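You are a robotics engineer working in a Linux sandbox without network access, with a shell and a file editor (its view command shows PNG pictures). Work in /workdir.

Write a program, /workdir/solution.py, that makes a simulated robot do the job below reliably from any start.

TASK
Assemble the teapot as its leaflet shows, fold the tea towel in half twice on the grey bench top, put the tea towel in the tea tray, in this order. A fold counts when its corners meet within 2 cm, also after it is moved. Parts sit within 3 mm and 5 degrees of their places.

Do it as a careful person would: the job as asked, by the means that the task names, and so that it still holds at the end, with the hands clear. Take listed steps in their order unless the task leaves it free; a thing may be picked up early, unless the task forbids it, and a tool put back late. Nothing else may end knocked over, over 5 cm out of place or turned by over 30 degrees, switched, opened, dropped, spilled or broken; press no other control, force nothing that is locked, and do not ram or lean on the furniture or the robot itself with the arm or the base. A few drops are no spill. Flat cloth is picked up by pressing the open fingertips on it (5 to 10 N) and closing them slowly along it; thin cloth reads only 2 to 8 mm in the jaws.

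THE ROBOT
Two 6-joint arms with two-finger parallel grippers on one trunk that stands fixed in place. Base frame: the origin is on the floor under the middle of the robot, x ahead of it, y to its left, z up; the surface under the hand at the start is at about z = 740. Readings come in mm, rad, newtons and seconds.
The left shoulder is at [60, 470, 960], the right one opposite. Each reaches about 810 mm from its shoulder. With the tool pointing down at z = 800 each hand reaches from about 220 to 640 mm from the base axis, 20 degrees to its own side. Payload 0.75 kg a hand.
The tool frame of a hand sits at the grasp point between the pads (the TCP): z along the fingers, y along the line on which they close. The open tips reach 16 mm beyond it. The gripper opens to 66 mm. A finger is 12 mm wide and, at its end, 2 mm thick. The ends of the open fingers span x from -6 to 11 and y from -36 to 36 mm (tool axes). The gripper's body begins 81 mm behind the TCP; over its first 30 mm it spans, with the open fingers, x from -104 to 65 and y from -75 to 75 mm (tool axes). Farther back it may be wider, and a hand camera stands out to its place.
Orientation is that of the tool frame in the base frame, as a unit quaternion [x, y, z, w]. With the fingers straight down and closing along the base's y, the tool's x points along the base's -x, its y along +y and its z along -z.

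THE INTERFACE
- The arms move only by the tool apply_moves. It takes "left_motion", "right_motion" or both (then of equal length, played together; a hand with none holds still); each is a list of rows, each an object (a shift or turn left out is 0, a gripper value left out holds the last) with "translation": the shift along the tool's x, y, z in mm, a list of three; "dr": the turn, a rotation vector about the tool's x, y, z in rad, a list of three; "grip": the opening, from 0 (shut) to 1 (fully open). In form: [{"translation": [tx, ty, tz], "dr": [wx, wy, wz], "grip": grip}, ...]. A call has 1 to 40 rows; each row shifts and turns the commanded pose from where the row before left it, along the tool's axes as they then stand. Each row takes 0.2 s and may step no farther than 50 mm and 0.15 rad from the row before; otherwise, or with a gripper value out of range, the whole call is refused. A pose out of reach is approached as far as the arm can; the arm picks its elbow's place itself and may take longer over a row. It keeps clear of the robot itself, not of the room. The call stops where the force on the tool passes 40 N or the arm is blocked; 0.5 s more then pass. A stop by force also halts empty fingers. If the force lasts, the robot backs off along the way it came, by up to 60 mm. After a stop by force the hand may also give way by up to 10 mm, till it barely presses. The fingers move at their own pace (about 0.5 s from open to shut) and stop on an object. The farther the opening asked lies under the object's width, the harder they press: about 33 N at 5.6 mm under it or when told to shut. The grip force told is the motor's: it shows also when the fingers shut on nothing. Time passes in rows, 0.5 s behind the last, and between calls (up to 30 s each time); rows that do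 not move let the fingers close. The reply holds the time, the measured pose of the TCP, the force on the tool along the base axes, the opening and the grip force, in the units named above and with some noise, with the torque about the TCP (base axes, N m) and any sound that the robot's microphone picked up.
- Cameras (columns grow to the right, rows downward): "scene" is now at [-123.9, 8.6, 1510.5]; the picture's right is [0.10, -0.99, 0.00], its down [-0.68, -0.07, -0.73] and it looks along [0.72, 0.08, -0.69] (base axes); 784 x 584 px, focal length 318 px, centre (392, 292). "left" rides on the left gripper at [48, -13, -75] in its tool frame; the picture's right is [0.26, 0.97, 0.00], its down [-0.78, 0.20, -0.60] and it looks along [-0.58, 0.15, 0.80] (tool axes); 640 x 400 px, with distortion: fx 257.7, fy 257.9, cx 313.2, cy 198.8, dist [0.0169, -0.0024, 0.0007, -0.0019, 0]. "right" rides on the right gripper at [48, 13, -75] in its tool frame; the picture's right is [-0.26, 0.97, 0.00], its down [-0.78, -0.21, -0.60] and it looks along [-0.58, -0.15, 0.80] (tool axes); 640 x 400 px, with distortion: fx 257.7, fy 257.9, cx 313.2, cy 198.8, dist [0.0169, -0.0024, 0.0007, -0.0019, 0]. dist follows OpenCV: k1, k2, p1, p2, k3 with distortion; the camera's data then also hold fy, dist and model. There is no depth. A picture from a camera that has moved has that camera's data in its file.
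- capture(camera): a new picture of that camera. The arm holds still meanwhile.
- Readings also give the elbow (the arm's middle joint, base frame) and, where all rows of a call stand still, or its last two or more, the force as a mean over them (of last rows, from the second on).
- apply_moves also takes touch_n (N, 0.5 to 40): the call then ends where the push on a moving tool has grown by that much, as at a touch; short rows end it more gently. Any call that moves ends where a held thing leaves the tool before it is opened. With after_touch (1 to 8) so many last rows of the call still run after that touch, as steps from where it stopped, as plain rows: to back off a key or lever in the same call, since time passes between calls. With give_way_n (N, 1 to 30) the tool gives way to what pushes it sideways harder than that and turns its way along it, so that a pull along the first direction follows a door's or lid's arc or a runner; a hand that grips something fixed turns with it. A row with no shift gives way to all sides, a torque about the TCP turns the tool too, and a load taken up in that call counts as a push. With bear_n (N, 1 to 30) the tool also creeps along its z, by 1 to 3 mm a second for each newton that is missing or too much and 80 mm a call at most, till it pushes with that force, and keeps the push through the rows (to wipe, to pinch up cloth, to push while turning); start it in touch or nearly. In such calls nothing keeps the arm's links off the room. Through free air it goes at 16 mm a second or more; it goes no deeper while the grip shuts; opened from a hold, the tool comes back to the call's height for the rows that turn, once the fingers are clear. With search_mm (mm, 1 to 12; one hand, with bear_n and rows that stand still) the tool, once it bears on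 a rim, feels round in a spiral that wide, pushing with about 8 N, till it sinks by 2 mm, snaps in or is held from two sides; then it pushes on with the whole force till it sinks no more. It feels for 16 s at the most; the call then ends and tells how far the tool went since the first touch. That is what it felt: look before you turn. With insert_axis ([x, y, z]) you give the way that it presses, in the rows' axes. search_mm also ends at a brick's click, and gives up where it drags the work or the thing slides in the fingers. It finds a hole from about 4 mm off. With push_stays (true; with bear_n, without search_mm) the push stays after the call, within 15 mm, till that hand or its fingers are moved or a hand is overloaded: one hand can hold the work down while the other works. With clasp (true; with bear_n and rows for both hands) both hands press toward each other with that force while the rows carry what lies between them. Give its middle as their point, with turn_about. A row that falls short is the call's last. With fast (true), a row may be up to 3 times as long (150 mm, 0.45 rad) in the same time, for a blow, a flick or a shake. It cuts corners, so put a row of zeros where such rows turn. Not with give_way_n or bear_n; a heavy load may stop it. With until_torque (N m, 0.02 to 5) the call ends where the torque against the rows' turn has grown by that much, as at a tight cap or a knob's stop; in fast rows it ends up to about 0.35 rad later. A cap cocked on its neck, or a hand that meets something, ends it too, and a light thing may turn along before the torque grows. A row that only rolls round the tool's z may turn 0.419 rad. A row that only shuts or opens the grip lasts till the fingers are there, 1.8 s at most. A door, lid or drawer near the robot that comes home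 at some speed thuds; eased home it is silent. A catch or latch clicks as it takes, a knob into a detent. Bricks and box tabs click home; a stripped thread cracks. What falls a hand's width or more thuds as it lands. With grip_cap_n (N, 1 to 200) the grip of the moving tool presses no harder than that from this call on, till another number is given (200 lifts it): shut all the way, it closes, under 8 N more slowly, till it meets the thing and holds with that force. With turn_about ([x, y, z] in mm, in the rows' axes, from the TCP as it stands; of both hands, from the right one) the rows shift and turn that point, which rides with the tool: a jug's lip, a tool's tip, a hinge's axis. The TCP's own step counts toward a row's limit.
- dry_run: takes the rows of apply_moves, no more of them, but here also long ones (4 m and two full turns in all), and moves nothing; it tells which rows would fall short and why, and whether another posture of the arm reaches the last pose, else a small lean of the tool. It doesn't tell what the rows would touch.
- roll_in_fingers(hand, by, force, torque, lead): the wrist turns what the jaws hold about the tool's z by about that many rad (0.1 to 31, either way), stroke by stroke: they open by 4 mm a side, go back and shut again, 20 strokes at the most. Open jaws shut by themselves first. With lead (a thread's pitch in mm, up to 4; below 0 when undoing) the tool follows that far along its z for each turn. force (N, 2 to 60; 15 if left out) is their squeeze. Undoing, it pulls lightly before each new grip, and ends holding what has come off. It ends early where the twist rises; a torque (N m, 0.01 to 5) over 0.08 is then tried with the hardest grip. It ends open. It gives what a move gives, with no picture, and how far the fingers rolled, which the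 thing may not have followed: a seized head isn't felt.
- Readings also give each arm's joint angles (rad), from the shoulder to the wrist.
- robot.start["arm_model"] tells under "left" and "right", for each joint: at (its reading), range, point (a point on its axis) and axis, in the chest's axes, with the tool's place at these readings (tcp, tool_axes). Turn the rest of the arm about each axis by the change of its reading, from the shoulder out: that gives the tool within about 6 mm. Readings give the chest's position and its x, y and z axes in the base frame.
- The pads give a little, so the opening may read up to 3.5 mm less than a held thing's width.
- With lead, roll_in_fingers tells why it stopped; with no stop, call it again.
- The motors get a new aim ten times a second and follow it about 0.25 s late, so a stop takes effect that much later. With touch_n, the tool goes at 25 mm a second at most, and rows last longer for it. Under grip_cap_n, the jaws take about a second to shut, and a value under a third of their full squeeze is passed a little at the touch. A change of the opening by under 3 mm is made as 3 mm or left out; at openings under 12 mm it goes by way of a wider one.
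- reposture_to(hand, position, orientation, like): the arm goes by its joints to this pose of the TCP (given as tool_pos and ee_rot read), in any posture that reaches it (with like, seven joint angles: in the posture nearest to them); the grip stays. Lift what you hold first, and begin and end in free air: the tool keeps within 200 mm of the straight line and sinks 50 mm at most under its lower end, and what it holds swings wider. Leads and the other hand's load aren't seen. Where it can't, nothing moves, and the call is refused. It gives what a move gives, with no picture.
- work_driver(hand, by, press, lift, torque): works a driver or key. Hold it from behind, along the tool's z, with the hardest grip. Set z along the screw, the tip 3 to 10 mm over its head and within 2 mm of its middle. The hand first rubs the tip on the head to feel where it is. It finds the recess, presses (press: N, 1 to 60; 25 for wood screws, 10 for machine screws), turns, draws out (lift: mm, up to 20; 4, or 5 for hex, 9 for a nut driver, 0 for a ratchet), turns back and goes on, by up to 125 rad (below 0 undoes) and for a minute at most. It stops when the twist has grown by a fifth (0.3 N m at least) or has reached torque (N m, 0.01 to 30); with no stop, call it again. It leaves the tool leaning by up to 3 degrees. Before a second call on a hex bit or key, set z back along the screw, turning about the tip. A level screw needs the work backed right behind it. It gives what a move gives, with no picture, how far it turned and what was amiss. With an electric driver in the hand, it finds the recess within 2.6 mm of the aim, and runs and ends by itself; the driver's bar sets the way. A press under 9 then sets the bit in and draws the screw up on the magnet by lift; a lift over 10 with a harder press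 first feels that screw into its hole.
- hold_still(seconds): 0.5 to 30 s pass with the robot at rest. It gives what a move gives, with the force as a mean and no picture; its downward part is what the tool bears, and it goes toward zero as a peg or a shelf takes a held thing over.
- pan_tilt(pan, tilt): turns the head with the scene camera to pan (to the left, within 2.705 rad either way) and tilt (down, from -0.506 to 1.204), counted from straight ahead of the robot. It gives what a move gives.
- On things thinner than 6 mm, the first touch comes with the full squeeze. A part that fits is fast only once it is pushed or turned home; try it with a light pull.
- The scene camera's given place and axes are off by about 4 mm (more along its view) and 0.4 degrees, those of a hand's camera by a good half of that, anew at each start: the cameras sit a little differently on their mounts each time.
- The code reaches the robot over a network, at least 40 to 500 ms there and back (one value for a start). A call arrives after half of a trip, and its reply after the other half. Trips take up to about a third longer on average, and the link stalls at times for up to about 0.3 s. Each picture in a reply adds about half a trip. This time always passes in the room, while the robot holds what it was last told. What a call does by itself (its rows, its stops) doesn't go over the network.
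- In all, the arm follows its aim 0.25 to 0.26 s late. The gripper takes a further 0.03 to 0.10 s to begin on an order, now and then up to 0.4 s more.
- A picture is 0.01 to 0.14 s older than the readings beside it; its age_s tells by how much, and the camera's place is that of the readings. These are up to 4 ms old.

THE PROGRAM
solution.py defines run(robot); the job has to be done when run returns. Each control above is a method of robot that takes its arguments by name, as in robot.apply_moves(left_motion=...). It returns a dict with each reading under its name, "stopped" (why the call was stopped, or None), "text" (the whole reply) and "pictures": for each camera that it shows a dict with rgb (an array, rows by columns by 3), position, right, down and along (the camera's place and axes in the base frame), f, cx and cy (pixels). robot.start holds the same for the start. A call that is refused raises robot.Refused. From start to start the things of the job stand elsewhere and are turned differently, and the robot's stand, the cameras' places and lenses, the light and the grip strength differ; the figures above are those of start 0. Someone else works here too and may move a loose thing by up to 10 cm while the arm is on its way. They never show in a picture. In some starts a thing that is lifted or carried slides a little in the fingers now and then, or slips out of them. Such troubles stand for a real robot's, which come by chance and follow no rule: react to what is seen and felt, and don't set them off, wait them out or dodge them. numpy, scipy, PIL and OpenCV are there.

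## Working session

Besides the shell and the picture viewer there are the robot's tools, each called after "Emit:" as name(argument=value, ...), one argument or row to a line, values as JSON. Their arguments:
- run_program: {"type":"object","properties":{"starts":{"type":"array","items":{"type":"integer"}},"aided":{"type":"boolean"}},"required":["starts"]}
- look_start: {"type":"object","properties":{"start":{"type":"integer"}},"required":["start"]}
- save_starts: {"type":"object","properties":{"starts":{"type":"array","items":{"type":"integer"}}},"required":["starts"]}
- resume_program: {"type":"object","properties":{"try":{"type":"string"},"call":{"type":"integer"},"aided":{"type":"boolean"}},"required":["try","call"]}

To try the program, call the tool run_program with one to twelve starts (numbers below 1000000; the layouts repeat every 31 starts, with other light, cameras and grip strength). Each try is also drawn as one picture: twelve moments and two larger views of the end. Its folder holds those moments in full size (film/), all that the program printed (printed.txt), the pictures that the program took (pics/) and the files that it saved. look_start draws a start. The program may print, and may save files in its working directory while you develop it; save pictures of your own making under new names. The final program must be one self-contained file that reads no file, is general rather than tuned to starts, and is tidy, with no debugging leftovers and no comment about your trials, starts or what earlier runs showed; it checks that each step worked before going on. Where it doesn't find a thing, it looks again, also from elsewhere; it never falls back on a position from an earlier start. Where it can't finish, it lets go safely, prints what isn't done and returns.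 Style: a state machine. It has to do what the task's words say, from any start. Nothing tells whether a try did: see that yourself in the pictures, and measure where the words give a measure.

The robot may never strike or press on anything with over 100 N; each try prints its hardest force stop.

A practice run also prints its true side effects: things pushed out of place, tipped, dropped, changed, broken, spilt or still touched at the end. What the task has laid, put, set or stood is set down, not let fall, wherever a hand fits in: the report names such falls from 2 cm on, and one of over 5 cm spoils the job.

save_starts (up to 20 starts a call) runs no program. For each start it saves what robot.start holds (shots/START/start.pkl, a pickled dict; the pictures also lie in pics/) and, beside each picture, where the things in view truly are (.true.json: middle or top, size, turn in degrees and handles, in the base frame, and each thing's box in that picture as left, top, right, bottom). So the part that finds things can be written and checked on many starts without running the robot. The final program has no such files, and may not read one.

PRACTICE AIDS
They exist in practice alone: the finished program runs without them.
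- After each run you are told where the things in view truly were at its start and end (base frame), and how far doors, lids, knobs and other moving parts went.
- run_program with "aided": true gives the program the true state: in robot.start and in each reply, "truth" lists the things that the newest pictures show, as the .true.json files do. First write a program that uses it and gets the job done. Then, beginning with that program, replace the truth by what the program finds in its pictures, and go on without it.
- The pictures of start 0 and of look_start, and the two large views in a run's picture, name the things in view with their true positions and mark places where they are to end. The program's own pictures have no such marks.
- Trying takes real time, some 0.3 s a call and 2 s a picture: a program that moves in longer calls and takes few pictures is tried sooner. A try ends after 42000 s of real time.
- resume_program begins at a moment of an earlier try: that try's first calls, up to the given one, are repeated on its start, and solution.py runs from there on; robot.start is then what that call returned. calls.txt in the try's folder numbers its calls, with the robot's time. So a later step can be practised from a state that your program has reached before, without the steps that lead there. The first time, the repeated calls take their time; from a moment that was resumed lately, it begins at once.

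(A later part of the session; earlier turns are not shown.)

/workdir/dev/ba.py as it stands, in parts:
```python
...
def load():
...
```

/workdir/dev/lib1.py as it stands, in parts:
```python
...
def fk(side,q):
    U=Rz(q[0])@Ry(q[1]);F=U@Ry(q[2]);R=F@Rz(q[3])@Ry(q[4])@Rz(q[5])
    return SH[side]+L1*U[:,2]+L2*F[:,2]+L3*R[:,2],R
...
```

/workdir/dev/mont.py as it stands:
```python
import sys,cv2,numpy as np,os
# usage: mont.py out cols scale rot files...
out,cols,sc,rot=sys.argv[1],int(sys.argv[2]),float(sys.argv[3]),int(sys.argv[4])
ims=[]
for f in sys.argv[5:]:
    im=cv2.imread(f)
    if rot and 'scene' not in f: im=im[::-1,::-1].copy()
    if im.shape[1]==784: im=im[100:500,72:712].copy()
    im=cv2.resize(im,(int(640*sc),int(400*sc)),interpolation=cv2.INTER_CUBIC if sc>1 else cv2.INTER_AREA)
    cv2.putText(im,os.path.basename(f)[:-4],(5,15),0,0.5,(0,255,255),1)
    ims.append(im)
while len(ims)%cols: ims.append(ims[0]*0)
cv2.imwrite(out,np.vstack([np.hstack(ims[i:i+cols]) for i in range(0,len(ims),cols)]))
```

Emit:
run_program(
  starts=[0,1,2],
  aided=true,
)

```text
start 0: the program ran to its end; ended at 227 s after 156 calls; force stops 0; side effects: none; picture: runs/006_start0/film.png
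truly, at the start (base frame, mm): teapot warmer base middle [519.0, 439.0, 746.0], turned -9.0 degrees; candle dish middle [668.0, -109.0, 746.0], turned -111.0 degrees; tealight middle [694.0, -316.0, 748.0], turned 129.0 degrees; warmer ring middle [609.0, 590.0, 762.0], turned -161.0 degrees; enamel teapot middle [327.0, 484.0, 786.0], turned -103.0 degrees; tea strainer middle [490.0, 689.0, 773.0], turned -99.0 degrees; teapot lid middle [632.0, 94.0, 756.0], turned 110.0 degrees; tea towel middle [435.0, 151.0, 741.0], its own corners [[286.0, -54.0, 742.0], [568.0, -56.0, 741.0], [577.0, 347.0, 741.0], [295.0, 349.0, 744.0]], 100% lying open; grey bench top top [600.0, 150.0, 740.0], turned -90.0 degrees; tray top [435.0, -213.0, 746.0], turned -91.0 degrees
truly, at the end (base frame, mm): teapot warmer base middle [519.0, 439.0, 746.0], turned -9.0 degrees; candle dish middle [668.0, -109.0, 746.0], turned -111.0 degrees; tealight middle [694.0, -316.0, 748.0], turned 129.0 degrees; warmer ring middle [609.0, 590.0, 762.0], turned -161.0 degrees; enamel teapot middle [327.0, 484.0, 786.0], turned -103.0 degrees; tea strainer middle [490.0, 689.0, 773.0], turned -99.0 degrees; teapot lid middle [632.0, 94.0, 756.0], turned 110.0 degrees; tea towel middle [435.0, 151.0, 741.0], its own corners [[286.0, -54.0, 742.0], [568.0, -56.0, 741.0], [577.0, 347.0, 741.0], [295.0, 349.0, 744.0]], 100% lying open; grey bench top top [600.0, 150.0, 740.0], turned -90.0 degrees; tray top [435.0, -213.0, 746.0], turned -91.0 degrees; teapot leaflet middle [791.0, 439.0, 873.0], turned -92.0 degrees; tea tray middle [435.0, -213.0, 749.0], turned -91.0 degrees
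repost left 1.5 at [380.1 499.3 994. ] err [ 0.1 -0.7 -6. ] [-0.1  1.3 -0.1] F [4.2, -0.4, 0.9] w 66.0 0.0
still left 3.0 at [380.  499.2 993.8] err [ 0.  -0.8 -6.2] [-0.1  1.3 -0.1] F [3.2, -0.2, 0.6] w 66.0 0.1
repost right 4.4 at [ 380.  -500.6  992.6] err [ 0.  -0.6 -7.4] [0.2 1.6 0.2] F [4.1, -0.5, 1.1] w 66.0 0.0
still right 6.0 at [ 379.8 -500.6  992.6] err [-0.2 -0.6 -7.4] [0.2 1.7 0.2] F [3.5, -1.1, 0.0] w 66.0 0.0
   TEXT False ['right hand out of reach, approached as far as the arm can: row 3 (row 3: joint 2 at its end (1 is at the shoulder); short by 10.0 mm and 0.0 rad)']
far right 225.3 at [ 759.  -394.2  878.8] err [-141.     5.8  -21.2] [-0.1  0.2 -0.1] F [-2.1, -0.3, 0.8] w 66.0 0.0
far right 226.8 at [ 757.5 -394.2  873.7] err [-142.5    5.8  -26.3] [-0.1  0.9 -0.1] F [-0.5, -0.3, 0.6] w 66.0 0.1
other left 226.8 at [664.5 651.9 863.8] err [ -4.1  -4.2 -12.2] [-0.5  1.4 -0. ] F [-2.6, -0.6, 0.2] w 66.0 0.0

start 1: the program ran to its end; ended at 40 s after 30 calls; force stops 0; side effects: none; picture: runs/006_start1/film.png
truly, at the start (base frame, mm): teapot warmer base middle [440.0, 484.0, 746.0], turned 91.0 degrees; candle dish middle [704.0, -196.0, 746.0], turned 91.0 degrees; tealight middle [575.0, -112.0, 748.0], turned -114.0 degrees; warmer ring middle [598.0, 688.0, 762.0], turned -119.0 degrees; enamel teapot middle [276.0, 475.0, 786.0], turned -88.0 degrees; tea strainer middle [570.0, 430.0, 773.0], turned 113.0 degrees; teapot lid middle [651.0, -344.0, 756.0], turned 175.0 degrees; tea towel middle [385.0, 151.0, 741.0], its own corners [[236.0, -54.0, 742.0], [518.0, -56.0, 741.0], [527.0, 347.0, 741.0], [245.0, 349.0, 744.0]], 100% lying open; grey bench top top [550.0, 150.0, 740.0], turned -90.0 degrees;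 tray top [362.0, -237.0, 746.0], turned -95.0 degrees
truly, at the end (base frame, mm): teapot warmer base middle [440.0, 484.0, 746.0], turned 91.0 degrees; candle dish middle [704.0, -196.0, 746.0], turned 91.0 degrees; tealight middle [575.0, -112.0, 748.0], turned -114.0 degrees; warmer ring middle [598.0, 688.0, 762.0], turned -119.0 degrees; enamel teapot middle [276.0, 475.0, 786.0], turned -88.0 degrees; tea strainer middle [570.0, 430.0, 773.0], turned 113.0 degrees; teapot lid middle [651.0, -344.0, 756.0], turned 175.0 degrees; tea towel middle [347.0, 112.0, 748.0], its own corners [[244.0, -47.0, 742.0], [525.0, -38.0, 741.0], [283.0, 103.0, 782.0], [233.0, 286.0, 741.0]], 57% lying open; grey bench top top [550.0, 150.0, 740.0], turned -90.0 degrees; tray top [362.0, -237.0, 746.0], turned -95.0 degrees; tea tray middle [362.0, -237.0, 749.0], turned -95.0 degrees
rr [ 0.1 -0.2 -6.7] [0.1 1.6 0.2] F [3.4, 0.5, 0.7] w 66.1 0.1
still right 5.5 at [ 379.9 -500.2  993.1] err [-0.1 -0.2 -6.9] [0.1 1.6 0.2] F [3.5, 0.6, 1.8] w 66.1 0.1
TOWEL {'centre': [385.0, 151.0, 741.0], 'top_z': 744.0, 'own_corners': [[236.0, -54.0, 742.0], [518.0, -56.0, 741.0], [527.0, 347.0, 741.0], [245.0, 349.0, 744.0]], 'lies_open': 1.0}
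 left 8.8 at [496.4 325.3 793.8] err [-5.6  3.3 -6.2] [0.2 1.3 0. ] F [-3.1, 0.9, 1.3] w 33.1 0.1
   TEXT True ["stopped in row 10 (left hand): the force on the tool changed by as much as was asked; the commanded pose now lies on the row's line, as far along as the tool got"]
touch left 11.7 at [499.1 324.1 757.7] err [-2.9  2.1 22.7] [0.2 0.7 0.2] F [-0.6, 1.1, 5.3] w 32.8 0.0
other right 11.7 at [ 379.9 -500.1  993.1] err [-0.1 -0.1 -6.9] [0.2 1.6 0.2] F [-0.2, -0.4, 0.5] w 66.1 0.0
bear left 13.4 at [499.5 323.9 757.7] err [-2.5  1.9 22.7] [0.2 0.6 0.2] F [-1.2, 0.4, 6.5] w 32.8 0.1
after left 14.9 at [499.5 323.9 757.7] err [-2.5  1.9 22.7] [0.2 0.6 0.2] F [-1.6, 0.0, 5.7] w 32.8 0.0
closed left 24.3 at [500.9 321.9 757.8] err [-1.1 -0.1 22.8] [ 0.1  0.2 -0.1] F [-1.9, 0.7, 7.9] w 8.4 19.4
lift left 26.1 at [492.2 325.  778.7] err [-9.8  3.   3.7] [0.9 2.5 0. ] F [0.2, -0.3, -2.5] w 8.1 18.3
TOWEL {'centre': [390.0, 159.0, 742.0], 'top_z': 781.0, 'own_corners': [[243.0, -46.0, 741.0], [525.0, -45.0, 741.0], [517.0, 337.0, 770.0], [254.0, 357.0, 743.0]], 'lies_open': 1.0}
lift left 29.0 at [448.4 274.9 881. ] err [-3.6  2.9  6. ] [ 1.   1.7 -0.1] F [2.2, -1.1, -1.7] w 8.1 18.4
TOWEL {'centre': [385.0, 152.0, 758.0], 'top_z': 883.0, 'own_corners': [[243.0, -46.0, 741.0], [525.0, -45.0, 741.0], [474.0, 283.0, 872.0], [265.0, 356.0, 745.0]], 'lies_open': 0.89}
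lift left 32.2 at [349.5 174.4 884. ] err [-2.5  2.4  9. ] [ 1.4  1.1 -0.1] F [3.2, -3.7, -0.7] w 8.1 18.8
TOWEL {'centre': [365.0, 128.0, 759.0], 'top_z': 887.0, 'own_corners': [[243.0, -46.0, 741.0], [525.0, -43.0, 741.0], [374.0, 186.0, 875.0], [232.0, 286.0, 741.0]], 'lies_open': 0.66}
lift left 35.5 at [268.6  97.9 782.2] err [-3.4  5.9 17.2] [ 1.3  0.5 -0.1] F [-2.0, 2.4, 1.4] w 8.1 18.2
TOWEL {'centre': [347.0, 111.0, 749.0], 'top_z': 785.0, 'own_corners': [[244.0, -47.0, 742.0], [525.0, -37.0, 741.0], [293.0, 107.0, 772.0], [234.0, 286.0, 741.0]], 'lies_open': 0.57}
TOWEL {'centre': [347.0, 112.0, 748.0], 'top_z': 784.0, 'own_corners': [[244.0, -47.0, 742.0], [525.0, -38.0, 741.0], [283.0, 103.0, 782.0], [233.0, 286.0, 741.0]], 'lies_open': 0.57}

start 2: the program ran to its end; ended at 258 s after 156 calls; force stops 0; side effects: none; picture: runs/006_start2/film.png
truly, at the start (base frame, mm): teapot warmer base middle [484.0, 341.0, 746.0], turned -87.0 degrees; candle dish middle [630.0, 104.0, 746.0], turned -5.0 degrees; tealight middle [766.0, -421.0, 748.0], turned 40.0 degrees; warmer ring middle [597.0, 519.0, 762.0], turned -150.0 degrees; enamel teapot middle [317.0, 376.0, 786.0], turned -82.0 degrees; tea strainer middle [444.0, 470.0, 773.0], turned -109.0 degrees; teapot lid middle [704.0, -249.0, 756.0], turned 31.0 degrees; tea towel middle [386.0, 44.0, 741.0], its own corners [[237.0, -160.0, 741.0], [518.0, -163.0, 741.0], [528.0, 239.0, 741.0], [247.0, 242.0, 744.0]], 100% lying open; grey bench top top [600.0, 50.0, 740.0], turned -90.0 degrees; tray top [397.0, -298.0, 746.0], turned -93.0 degrees
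truly, at the end (base frame, mm): teapot warmer base middle [484.0, 341.0, 746.0], turned -87.0 degrees; candle dish middle [630.0, 104.0, 746.0], turned -5.0 degrees; tealight middle [766.0, -421.0, 748.0], turned 40.0 degrees; warmer ring middle [597.0, 519.0, 762.0], turned -150.0 degrees; enamel teapot middle [317.0, 376.0, 786.0], turned -82.0 degrees; tea strainer middle [444.0, 470.0, 773.0], turned -109.0 degrees; teapot lid middle [704.0, -249.0, 756.0], turned 31.0 degrees; tea towel middle [386.0, 44.0, 741.0], its own corners [[237.0, -160.0, 741.0], [518.0, -163.0, 741.0], [528.0, 239.0, 741.0], [247.0, 242.0, 744.0]], 100% lying open; grey bench top top [600.0, 50.0, 740.0], turned -90.0 degrees; tray top [397.0, -298.0, 746.0], turned -93.0 degrees; tea tray middle [397.0, -298.0, 749.0], turned -93.0 degrees
repost left 1.8 at [380.2 499.3 993.1] err [ 0.2 -0.7 -6.9] [-0.2  1.3 -0.1] F [3.8, 0.7, 1.0] w 66.0 0.1
still left 3.6 at [380.1 499.3 993.2] err [ 0.1 -0.7 -6.8] [-0.2  1.3 -0.2] F [3.9, 0.5, 0.8] w 66.0 0.0
repost right 5.4 at [ 381.2 -500.1  994. ] err [ 1.2 -0.1 -6. ] [0.1 1.3 0.3] F [3.5, -0.7, 0.3] w 66.0 0.1
still right 7.3 at [ 380.7 -500.1  993.5] err [ 0.7 -0.1 -6.5] [0.2 1.5 0.2] F [3.1, -0.8, 0.1] w 66.0 0.0
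   TEXT False ['right hand out of reach, approached as far as the arm can: row 3 (row 3: joint 2 at its end (1 is at the shoulder); short by 8.0 mm and 0.0 rad)']
far right 256.5 at [ 756.3 -393.7  871.1] err [-143.7    6.3  -28.9] [-0.2  1.3  0.2] F [-4.3, -0.1, 1.1] w 66.0 0.0
far right 258.1 at [ 756.3 -393.7  871.1] err [-143.7    6.3  -28.9] [-0.2  1.3  0.2] F [-2.9, -0.6, 0.9] w 66.0 0.1
other left 258.1 at [665.6 653.2 866.1] err [-3.  -2.9 -9.9] [-0.4  1.  -0. ] F [-3.9, -0.2, -0.7] w 66.0 0.0
```

```bash
cd /workdir; cat runs/006_start1/printed.txt | cut -c1-330
```

```text
repost left 1.4 at [379.4 498.9 999.3] err [-0.6 -1.1 -0.7] [-0.1  0.2  0. ] F [0.3, -0.7, 1.5] w 66.1 0.1
still left 2.8 at [379.7 498.9 999. ] err [-0.3 -1.1 -1. ] [-0.1  0.3 -0.1] F [0.1, 0.5, 0.4] w 66.1 0.1
repost right 4.1 at [ 380.1 -500.2  993.3] err [ 0.1 -0.2 -6.7] [0.1 1.6 0.2] F [3.4, 0.5, 0.7] w 66.1 0.1
still right 5.5 at [ 379.9 -500.2  993.1] err [-0.1 -0.2 -6.9] [0.1 1.6 0.2] F [3.5, 0.6, 1.8] w 66.1 0.1
TOWEL {'centre': [385.0, 151.0, 741.0], 'top_z': 744.0, 'own_corners': [[236.0, -54.0, 742.0], [518.0, -56.0, 741.0], [527.0, 347.0, 741.0], [245.0, 349.0, 744.0]], 'lies_open': 1.0}
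 left 8.8 at [496.4 325.3 793.8] err [-5.6  3.3 -6.2] [0.2 1.3 0. ] F [-3.1, 0.9, 1.3] w 33.1 0.1
   TEXT True ["stopped in row 10 (left hand): the force on the tool changed by as much as was asked; the commanded pose now lies on the row's line, as far along as the tool got"]
touch left 11.7 at [499.1 324.1 757.7] err [-2.9  2.1 22.7] [0.2 0.7 0.2] F [-0.6, 1.1, 5.3] w 32.8 0.0
other right 11.7 at [ 379.9 -500.1  993.1] err [-0.1 -0.1 -6.9] [0.2 1.6 0.2] F [-0.2, -0.4, 0.5] w 66.1 0.0
bear left 13.4 at [499.5 323.9 757.7] err [-2.5  1.9 22.7] [0.2 0.6 0.2] F [-1.2, 0.4, 6.5] w 32.8 0.1
after left 14.9 at [499.5 323.9 757.7] err [-2.5  1.9 22.7] [0.2 0.6 0.2] F [-1.6, 0.0, 5.7] w 32.8 0.0
closed left 24.3 at [500.9 321.9 757.8] err [-1.1 -0.1 22.8] [ 0.1  0.2 -0.1] F [-1.9, 0.7, 7.9] w 8.4 19.4
lift left 26.1 at [492.2 325.  778.7] err [-9.8  3.   3.7] [0.9 2.5 0. ] F [0.2, -0.3, -2.5] w 8.1 18.3
TOWEL {'centre': [390.0, 159.0, 742.0], 'top_z': 781.0, 'own_corners': [[243.0, -46.0, 741.0], [525.0, -45.0, 741.0], [517.0, 337.0, 770.0], [254.0, 357.0, 743.0]], 'lies_open': 1.0}
lift left 29.0 at [448.4 274.9 881. ] err [-3.6  2.9  6. ] [ 1.   1.7 -0.1] F [2.2, -1.1, -1.7] w 8.1 18.4
TOWEL {'centre': [385.0, 152.0, 758.0], 'top_z': 883.0, 'own_corners': [[243.0, -46.0, 741.0], [525.0, -45.0, 741.0], [474.0, 283.0, 872.0], [265.0, 356.0, 745.0]], 'lies_open': 0.89}
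lift left 32.2 at [349.5 174.4 884. ] err [-2.5  2.4  9. ] [ 1.4  1.1 -0.1] F [3.2, -3.7, -0.7] w 8.1 18.8
TOWEL {'centre': [365.0, 128.0, 759.0], 'top_z': 887.0, 'own_corners': [[243.0, -46.0, 741.0], [525.0, -43.0, 741.0], [374.0, 186.0, 875.0], [232.0, 286.0, 741.0]], 'lies_open': 0.66}
lift left 35.5 at [268.6  97.9 782.2] err [-3.4  5.9 17.2] [ 1.3  0.5 -0.1] F [-2.0, 2.4, 1.4] w 8.1 18.2
TOWEL {'centre': [347.0, 111.0, 749.0], 'top_z': 785.0, 'own_corners': [[244.0, -47.0, 742.0], [525.0, -37.0, 741.0], [293.0, 107.0, 772.0], [234.0, 286.0, 741.0]], 'lies_open': 0.57}
TOWEL {'centre': [347.0, 112.0, 748.0], 'top_z': 784.0, 'own_corners': [[244.0, -47.0, 742.0], [525.0, -38.0, 741.0], [283.0, 103.0, 782.0], [233.0, 286.0, 741.0]], 'lies_open': 0.57}
```

```bash
cd /workdir; P=runs/006_start1/pics; python3 dev/mont.py pics/a.png 4 0.75 1 $(ls $P/*.png | tail -n +5 | grep -v "$(ls $P/*scene.png | sed -n 3p)"); python3 -c "
import pickle,numpy as np
np.set_printoptions(precision=1,suppress=True,linewidth=200)
for s in (0,2):
  L=pickle.load(open(f'runs/006_start{s}/log.pkl','rb'))
  for b in range(6):
    l=L[b*24:b*24+24];q0=l[8][1];C=np.array([e[1]-q0 for e in l])*1e3;M=np.array([e[2]-q0 for e in l])*1e3
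    print(s,l[0][0],np.degrees(q0),'lag+',(C-M)[[1,2]].mean(0),'lag-',(C-M)[[11]].mean(0),(C-M)[[14]].mean(0))
    if b==2 and s==0:
        for c,m,e in zip(C,M,l): print('   ',c[1],m,c-m,e[4])
"
```

```text
0 left [ -4.8  -1.7 125.3   0.   56.4  -0. ] lag+ [ 3.4  2.7 -2.1  4.2  3.5  2.3] lag- [ -4.7 -16.9 -16.7   1.1  -1.1  -7.3] [ -0.1 -12.1 -13.4  -2.3  -4.5   2.1]
0 left [-9.9 26.7 89.7  0.  63.6  0. ] lag+ [ 5.9 -8.7  1.8  2.2  7.4  9.8] lag- [ -2.3 -33.7  -9.2   0.2  -4.7  -1.9] [ -2.9 -26.9 -10.5  -2.1   0.7  -0.3]
0 left [-2.1 52.8 45.8 -0.  81.4  0. ] lag+ [  3.5   5.2 -22.3   0.   11.7   4.1] lag- [ -0.4 -34.2 -15.9  -1.   -7.    1.1] [ -1.3 -36.   -9.9  -3.5  -2.6  -3. ]
    18.000000000000014 [ 5.1  8.9 42.3 11.6 -1.   8.1] [  2.9   9.1 -27.3   0.4  13.    3.9] [-0.8, -0.3, 0.7]
    36.00000000000003 [12.3 28.6 53.3 24.3 12.2 22.8] [  3.7   7.4 -23.3  -0.3  11.8   1.2] [1.9, -0.2, 1.6]
    54.00000000000005 [20.8 51.1 66.3 35.6 24.5 28.9] [  3.2   2.9 -21.3   0.4  11.5   7.1] [-1.2, -0.3, 0.2]
    45.00000000000004 [20.  51.  66.1 33.5 24.9 28.6] [ -0.   -6.  -28.6  -3.5   5.1   1.4] [-2.0, 0.0, 0.4]
    36.00000000000003 [17.8 50.8 60.8 24.9 14.4 26. ] [ -1.8 -14.8 -30.8  -0.9   9.6  -2. ] [-2.5, 0.0, -0.1]
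    27.000000000000025 [12.8 50.3 42.8 23.9 17.1 15.4] [ -0.8 -23.3 -20.3  -5.9   0.9   2.6] [-1.0, -0.1, -0.8]
    18.000000000000014 [11.3 52.5 29.5 15.7 16.1 13.5] [ -3.3 -34.5 -14.5  -3.7  -4.1  -1.5] [3.0, -0.6, -2.7]
    9.000000000000007 [ 7.  42.8 27.2  7.4  8.1 12.7] [ -3.  -33.8 -19.7  -1.4  -2.1  -6.7] [-0.2, -0.6, -1.5]
    0.0 [ 3.  35.3 18.6  3.1  2.2 -0.5] [ -3.  -35.3 -18.6  -3.1  -2.2   0.5] [0.7, -1.2, -2.1]
    -9.000000000000007 [-3.5 27.8  3.8 -2.8  0.3 -6. ] [ -0.5 -36.8 -11.3  -3.2  -6.3   0. ] [-0.1, 0.4, -2.1]
    -18.000000000000014 [ -7.3  15.2  -0.7 -10.3  -8.8 -10.6] [ -0.7 -33.2 -14.3  -1.7  -3.2  -1.4] [3.6, 0.0, -1.3]
    -36.00000000000003 [-15.6  -1.8 -14.1 -23.  -17.  -25.1] [ -0.4 -34.2 -15.9  -1.   -7.    1.1] [0.1, 0.2, -2.6]
    -37.800000000000054 [-16.7  -4.9 -11.4 -22.5 -28.6 -26.2] [ -0.1 -32.9 -20.1  -2.7   3.4   1. ] [3.0, -0.3, -0.5]
    -39.599999999999966 [-17.7  -5.1 -18.3 -22.2 -27.5 -25.4] [  0.1 -34.5 -14.7  -4.2   1.1  -1. ] [4.6, -0.3, -0.2]
    -41.39999999999999 [-17.1  -5.4 -24.6 -24.1 -25.  -24.6] [ -1.3 -36.   -9.9  -3.5  -2.6  -3. ] [0.3, -0.4, -2.1]
    -27.000000000000025 [-14.2  -5.2 -21.5 -22.5 -22.1 -21.9] [  2.2 -21.8  -1.    4.5   4.1   3.9] [2.6, -0.6, -0.5]
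    -18.000000000000014 [-11.2  -5.8  -3.1 -13.1 -23.5 -20.2] [  3.2 -12.2 -11.9   1.1  11.5   8.2] [1.8, -0.7, 1.4]
    -9.000000000000007 [ -5.7  -1.4   3.3  -7.9 -12.1  -5.5] [  1.7  -7.6 -10.8   1.9   6.1  -0.5] [0.5, -0.8, 1.2]
    0.0 [-2.4  8.6  4.8 -2.2 -5.5 -7.1] [ 2.4 -8.6 -4.8  2.2  5.5  7.1] [-0.4, 0.2, 1.3]
    9.000000000000007 [ 1.6 16.3 16.9  5.5  4.8  7.7] [ 2.4 -7.3 -9.4  0.5  1.2 -1.7] [-3.0, -0.3, 0.0]
    18.000000000000014 [ 4.4 24.6 20.2 11.6  5.4  9.4] [ 3.6 -6.6 -5.2  0.4  6.6  2.6] [0.0, -0.5, -0.2]
    19.80000000000004 [ 5.4 26.7 20.  11.6 13.4 12.5] [ 3.4 -6.9 -3.5  1.6 -0.2  0.7] [-2.5, -0.3, -0.3]
    21.59999999999995 [ 6.6 26.6 25.1 11.7 10.5 13.7] [ 3.  -5.  -7.1  2.7  3.9  0.7] [-0.8, -0.5, 2.1]
    23.399999999999977 [ 7.7 29.3 29.1 11.7  9.7 14.7] [ 2.7 -5.9 -9.6  3.9  5.9  0.9] [-0.8, -0.3, 0.5]
0 left [16.2 55.5 46.2 -0.  48.4  0. ] lag+ [  0.8  -3.6 -12.2   3.8   8.8  -0.8] lag- [ -1.4 -31.5 -32.7  -8.9   2.1   3.5] [ -3.5 -32.4 -22.3   0.9   6.9  -2.9]
0 right [ 11.6  16.9 103.7   0.   59.4  -0. ] lag+ [ 1.6 -3.4 -4.2  3.5  8.   1.4] lag- [  2.  -30.2  -9.1  -8.3  -5.7   3.5] [ -0.3 -25.5 -14.   -7.9  -1.1   0.2]
0 right [ 6.2 52.1 54.2  0.  38.7 -0. ] lag+ [-4.4 -9.2  1.7  5.7 -2.2 -8.3] lag- [ -4.2 -38.1 -13.    0.4 -15.3 -11.1] [ -4.8 -43.1  -6.6   0.1  -7.2   2.5]
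2 left [ -4.8  -1.7 125.3   0.   56.4  -0. ] lag+ [ 6.6 -1.5 -1.1  2.4  5.5  6.5] lag- [  2.6 -13.  -16.5  -4.5  -3.3   3. ] [ -0.2 -16.7 -12.7   2.9  -6.3   1.1]
2 left [-9.9 26.7 89.7  0.  63.6  0. ] lag+ [ 2.2 -4.9 -5.7  3.6 10.4 -0.5] lag- [ -2.  -27.3 -17.7  -0.   -0.5  -1.6] [ -0.3 -29.3 -11.   -1.5  -2.2   2.1]
2 left [-2.1 52.8 45.8 -0.  81.4  0. ] lag+ [ 1.2 -7.4 -8.1  1.7  3.1  1.3] lag- [ -2.7 -37.3 -15.9  -1.1  -0.   -1.2] [ -2.1 -38.2 -14.2  -3.3  -0.2  -2. ]
2 left [16.2 55.5 46.2 -0.  48.4  0. ] lag+ [-0.5 -6.6 -4.9  4.3 -1.6 -1.7] lag- [ -0.9 -40.3 -16.3  -4.2  -6.    1.8] [ -1.1 -39.6  -9.9  -5.1  -8.7   2. ]
2 right [ 11.6  16.9 103.7   0.   59.4  -0. ] lag+ [ 6.4 -2.1 -3.1  2.8  3.6  6.4] lag- [ -1.1 -23.5 -18.5  -0.8  -1.6  -3.5] [ -2.9 -24.5 -14.3   1.6  -2.6  -5.3]
2 right [ 6.2 52.1 54.2  0.  38.7 -0. ] lag+ [-2.  -5.7 -7.8  7.1  2.2 -3.6] lag- [ -3.9 -37.8 -14.8   7.9  -5.9 -10.9] [ -4.5 -36.  -11.9   7.6  -0.9  -9.9]
```

View /workdir/pics/a.png

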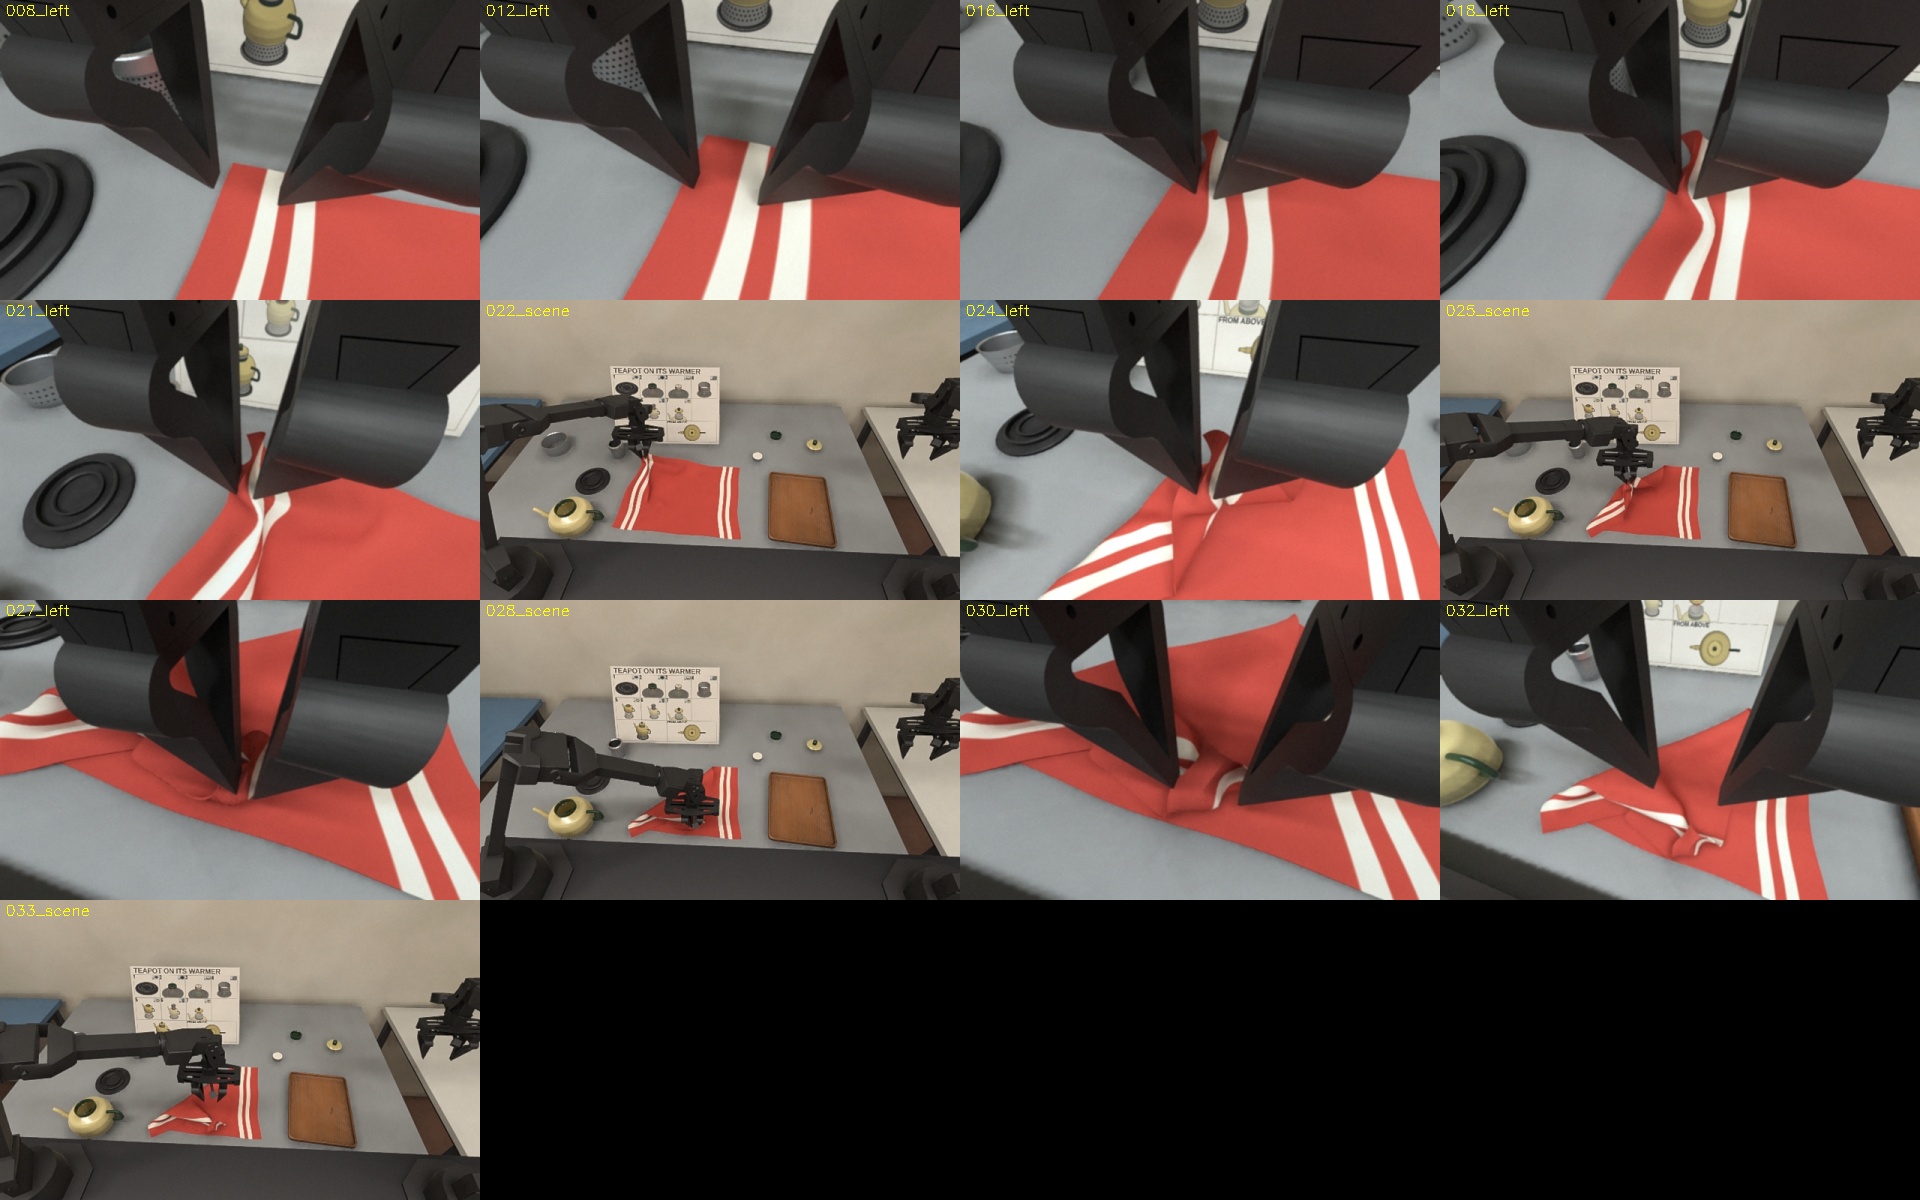

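```bash
cd /workdir; cat > /tmp/a.py <<'E'
import sys;sys.path.insert(0,'dev')
from lib1 import *
def conv(side,j):
    j=np.radians(np.round(np.degrees(j),1))
    s=-1 if side=='left' else 1
    return np.array([s*j[0],j[1]+.1958,j[3]-.1958,s*j[4],j[5],s*j[6]])
for s in (0,2):
  L=pickle.load(open(f'runs/006_start{s}/log.pkl','rb'))
  for side in('left','right'):
    D=np.array([conv(e[0],e[3])-e[2] for e in L if e[0]==side])*1e3;print(D.mean(0),D.std(0))
    D=np.array([fk(side,conv(e[0],e[3]))[0]-fk(side,e[2])[0] for e in L if e[0]==side]);print(D.mean(0),D.std(0))
  for b in range(6):
    l=L[b*24:b*24+24];q0=l[8][1];C=np.array([e[1]-q0 for e in l])*1e3;M=np.array([conv(e[0],e[3])-q0 for e in l])*1e3
    print(s,l[0][0],np.degrees(q0)[[1,2,4]],'lag+',(C-M)[[1,2,20,22,23]].mean(0),'lag-',(C-M)[[10,11,13,14]].mean(0))
    if b==2 and s==0:
        for c,m,e in zip(C,M,l): print('   ',round(c[1]),m,c-m)
E
python3 /tmp/a.py
```

```text
[ 0.   0.1 -0.5  0.1  1.1  0.6] [0.7 0.8 1.3 1.1 1.4 1.5]
[-0.1  0.   0.1] [0.2 0.3 0.3]
[ 0.   0.1 -0.3  0.   1.3 -1. ] [0.7 0.8 1.3 1.5 1.4 1.8]
[-0.1  0.   0. ] [0.2 0.3 0.3]
0 left [ -1.7 125.3  56.4] lag+ [ 3.4  0.3 -2.5  2.2  3.6  2.9] lag- [ -2.1 -12.2 -16.1  -0.7  -4.2  -4.2]
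0 left [26.7 89.7 63.6] lag+ [ 4.8 -7.   1.5  2.6  4.5  5.4] lag- [ -4.1 -29.2 -11.2   0.2  -3.4  -3.7]
0 left [52.8 45.8 81.4] lag+ [  3.1  -1.4 -12.5   0.9   6.6   1.9] lag- [ -1.  -34.6 -13.2  -2.9  -3.8  -0.7]
    18 [ 5.6 10.  40.1 12.2  2.3 10.5] [  2.4   8.  -25.1  -0.2   9.7   1.5]
    36 [12.6 27.4 54.  24.4 12.8 22.7] [  3.4   8.6 -24.   -0.4  11.2   1.3]
    54 [21.3 51.9 66.3 36.7 26.7 29.7] [  2.7   2.1 -21.3  -0.7   9.3   6.3]
    45 [21.3 51.9 64.5 33.2 26.7 29.7] [ -1.3  -6.9 -27.   -3.2   3.3   0.3]
    36 [17.8 51.9 59.3 24.4 16.2 27.9] [ -1.8 -15.9 -29.3  -0.4   7.8  -3.9]
    27 [12.6 51.9 40.1 22.7 21.5 15.7] [ -0.6 -24.9 -17.6  -4.7  -3.5   2.3]
    18 [10.8 51.9 29.6 15.7 16.2 15.7] [ -2.8 -33.9 -14.6  -3.7  -4.2  -3.7]
    9 [ 7.3 43.2 27.9  8.7  9.3 12.2] [ -3.3 -34.2 -20.4  -2.7  -3.3  -6.2]
    0 [ 2.1 34.4 20.9  3.5  2.3 -1.7] [ -2.1 -34.4 -20.9  -3.5  -2.3   1.7]
    -9 [-4.9 27.4  3.4 -1.7  2.3 -7. ] [  0.9 -36.4 -10.9  -4.3  -8.3   1. ]
    -18 [ -6.6  15.2  -0.1 -10.5  -8.2 -10.5] [ -1.4 -33.2 -14.9  -1.5  -3.8  -1.5]
    -36 [-15.3  -2.2 -14.  -22.7 -16.9 -24.4] [ -0.7 -33.8 -16.   -1.3  -7.1   0.4]
    -38 [-17.1  -4.  -14.  -22.7 -25.6 -24.4] [  0.3 -33.8 -17.5  -2.5   0.4  -0.8]
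    -40 [-17.1  -5.7 -19.3 -22.7 -27.4 -26.2] [ -0.5 -33.9 -13.7  -3.7   1.   -0.2]
    -41 [-17.1  -4.  -26.2 -22.7 -22.2 -26.2] [ -1.3 -37.4  -8.3  -4.9  -5.4  -1.4]
    -27 [-15.3  -5.7 -22.7 -20.9 -22.2 -22.7] [  3.3 -21.3   0.2   2.9   4.2   4.7]
    -18 [-10.1  -5.7  -5.3 -14.  -20.4 -19.2] [  2.1 -12.3  -9.7   2.    8.4   7.2]
    -9 [-6.6 -0.5  1.7 -7.  -9.9 -7. ] [ 2.6 -8.5 -9.2  1.   3.9  1. ]
    0 [-3.1  8.2  5.2 -1.7 -6.4 -5.2] [ 3.1 -8.2 -5.2  1.7  6.4  5.2]
    9 [ 2.1 17.  15.7  5.2  5.8  7. ] [ 1.9 -8.  -8.2  0.8  0.2 -1. ]
    18 [ 3.9 24.  19.1 12.2  5.8 10.5] [ 4.1 -6.  -4.1 -0.2  6.2  1.5]
    20 [ 5.6 27.4 19.1 12.2 12.8 12.2] [ 3.2 -7.6 -2.6  1.   0.4  1. ]
    22 [ 7.3 27.4 22.6 12.2 12.8 14. ] [ 2.3 -5.8 -4.6  2.2  1.6  0.4]
    23 [ 7.3 29.2 27.9 12.2 11.  15.7] [ 3.1 -5.8 -8.4  3.4  4.6 -0.1]
0 left [55.5 46.2 48.4] lag+ [  4.   -3.4 -14.6   1.2   5.8   2.2] lag- [ -1.7 -32.7 -24.2  -3.3   1.8   0.2]
0 right [ 16.9 103.7  59.4] lag+ [ 1.3 -3.9 -2.1  1.6  4.6  2.2] lag- [ -0.5 -28.  -11.3  -6.4  -4.9   1.9]
0 right [52.1 54.2 38.7] lag+ [ 0.  -8.4 -0.5  2.6 -3.3 -1.2] lag- [ -4.7 -40.5  -9.7   1.5 -11.   -5.5]
[ 0.  -0.  -0.3 -0.1  1.1  0.9] [0.7 0.8 1.3 1.1 1.3 1.4]
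[-0.1 -0.   0.1] [0.2 0.3 0.3]
[ 0.2 -0.  -0.   0.   0.7 -1.1] [0.7 0.8 1.  1.5 1.1 1.9]
[-0.1  0.1  0. ] [0.2 0.2 0.3]
2 left [ -1.7 125.3  56.4] lag+ [ 4.8 -1.7 -1.2  0.5  3.6  6.1] lag- [  0.9 -15.7 -13.1  -2.   -7.2  -0.7]
2 left [26.7 89.7 63.6] lag+ [ 1.6 -5.3 -2.   2.6  4.9  1.2] lag- [ -1.5 -27.9 -14.7   0.6  -2.5  -1.6]
2 left [52.8 45.8 81.4] lag+ [ 1.7 -7.3 -5.9  3.3  2.1  2.6] lag- [ -2.7 -38.1 -14.1  -2.4  -2.5  -1.1]
2 left [55.5 46.2 48.4] lag+ [ 1.2 -5.8 -7.3  2.9 -0.1 -0.5] lag- [ -0.8 -39.7 -12.8  -4.6  -7.8  -0.7]
2 right [ 16.9 103.7  59.4] lag+ [ 2.3 -3.2 -2.4  4.   3.2  3.6] lag- [ -2.6 -23.2 -15.7   1.5  -2.7  -3.7]
2 right [52.1 54.2 38.7] lag+ [ 0.4 -5.3 -7.8  4.3  2.7  0.2] lag- [ -2.9 -38.4 -13.6   1.9  -4.9  -4.6]
```

```bash
cd /workdir; cat > /tmp/a.py <<'E'
import sys;sys.path.insert(0,'dev')
from lib1 import *
from scipy.optimize import least_squares
D=[]
for s in (0,2):
  L=pickle.load(open(f'runs/006_start{s}/log.pkl','rb'))
  for b in range(6):
    for i in (1,2,19,20,21,22,23,9,10,11,12,13,14):
        e=L[b*24+i];D.append((s,b,i,e[0],e[1],fk(e[0],e[2]),-1 if 9<=i<=14 else 1))
def lag(x,q,d):
    e=np.sin(q[1]+q[2]);w=np.sin(q[1]+q[2]+q[4]);ts=np.sin(q[1])+x[0]*e+x[1]*w;te=e+x[2]*w
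    return 1e-3*np.array([x[3]*d,-x[4]*ts+d*(x[5]+x[6]*ts),-x[7]*te+d*(x[8]),d*x[9],d*x[10]-x[11]*w,d*x[12]])
def res(x):
    o=[]
    for s,b,i,side,q,(p,R),d in D:
        P,Q=fk(side,q-lag(x,q,d));o.append(np.r_[p-P,Rot.from_matrix(R@Q.T).as_rotvec()*200])
    return np.array(o)
r=least_squares(lambda x:res(x).ravel(),[.5,.1,.2,2,15,3,10,8,5,2,3,2,2]);print(r.x.round(2).tolist());R=res(r.x);print(R.std(0).round(2).tolist())
for d,e in list(zip(D,R))[13:39]: print(d[:3],e)
E
python3 /tmp/a.py
```

```text
[0.76, 0.19, 0.01, 2.19, 14.17, 4.29, 6.64, 9.19, 5.46, 2.07, 2.6, 5.21, 2.14]
[0.91, 0.91, 1.15, 0.48, 0.72, 0.5]
(0, 1, 1) [ 1.8 -2.3 -1.1  0.  -0.4  0.6]
(0, 1, 2) [ 1.6 -1.2 -0.6 -0.  -1.2  0.9]
(0, 1, 19) [ 0.8 -1.1  0.5 -0.8 -0.4 -0.6]
(0, 1, 20) [ 1.2 -1.4  0.6  0.2 -0.4 -0.5]
(0, 1, 21) [-0.1 -0.8 -0.3  0.4 -0.1  0.1]
(0, 1, 22) [ 0.7 -0.8 -0.1  0.1 -0.6 -0.1]
(0, 1, 23) [ 0.9 -0.7 -0.3 -0.6 -0.6  0.1]
(0, 1, 9) [-0.6  1.8 -0.2 -0.5  0.4 -0.2]
(0, 1, 10) [-0.5  1.1  0.4 -0.6  0.4  0.5]
(0, 1, 11) [ 0.9 -0.5 -1.1 -0.3  0.6  0.2]
(0, 1, 12) [ 1.2 -0.4 -0.3 -0.4  0.3  0.5]
(0, 1, 13) [ 0.7 -0.3 -0.1 -0.5  0.3  0.3]
(0, 1, 14) [ 2.  -0.1  1.4 -0.3 -1.6  0.5]
(0, 2, 1) [-2.2 -0.3  2.2  0.4 -0.7 -0.6]
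(0, 2, 2) [-2.2 -0.2  0.3  0.4 -0.1  0.6]
(0, 2, 19) [-1.8  0.3 -1.7  0.3  1.5 -0.9]
(0, 2, 20) [ 0.4 -0.5 -0.1  0.3 -0.6 -0.3]
(0, 2, 21) [-0.6 -0.5  0.3  0.1  0.5 -0.5]
(0, 2, 22) [-0.5 -0.5  0.2 -0.1  0.  -0.4]
(0, 2, 23) [-0.9 -0.6 -1.  -0.4  0.3 -0.3]
(0, 2, 9) [ 0.1 -0.7  0.8  0.2  0.1  0.1]
(0, 2, 10) [ 0.2 -0.9  1.9 -0.1 -0.6 -0.1]
(0, 2, 11) [-1.  -1.1  0.8 -0.2  0.6  0.3]
(0, 2, 12) [ 0.1 -1.   0.3  0.1 -0.9  0.2]
(0, 2, 13) [ 0.9 -0.9  1.1  0.3 -1.2 -0.3]
(0, 2, 14) [ 1.2 -0.3  1.7  0.2 -1.2 -0.4]
```

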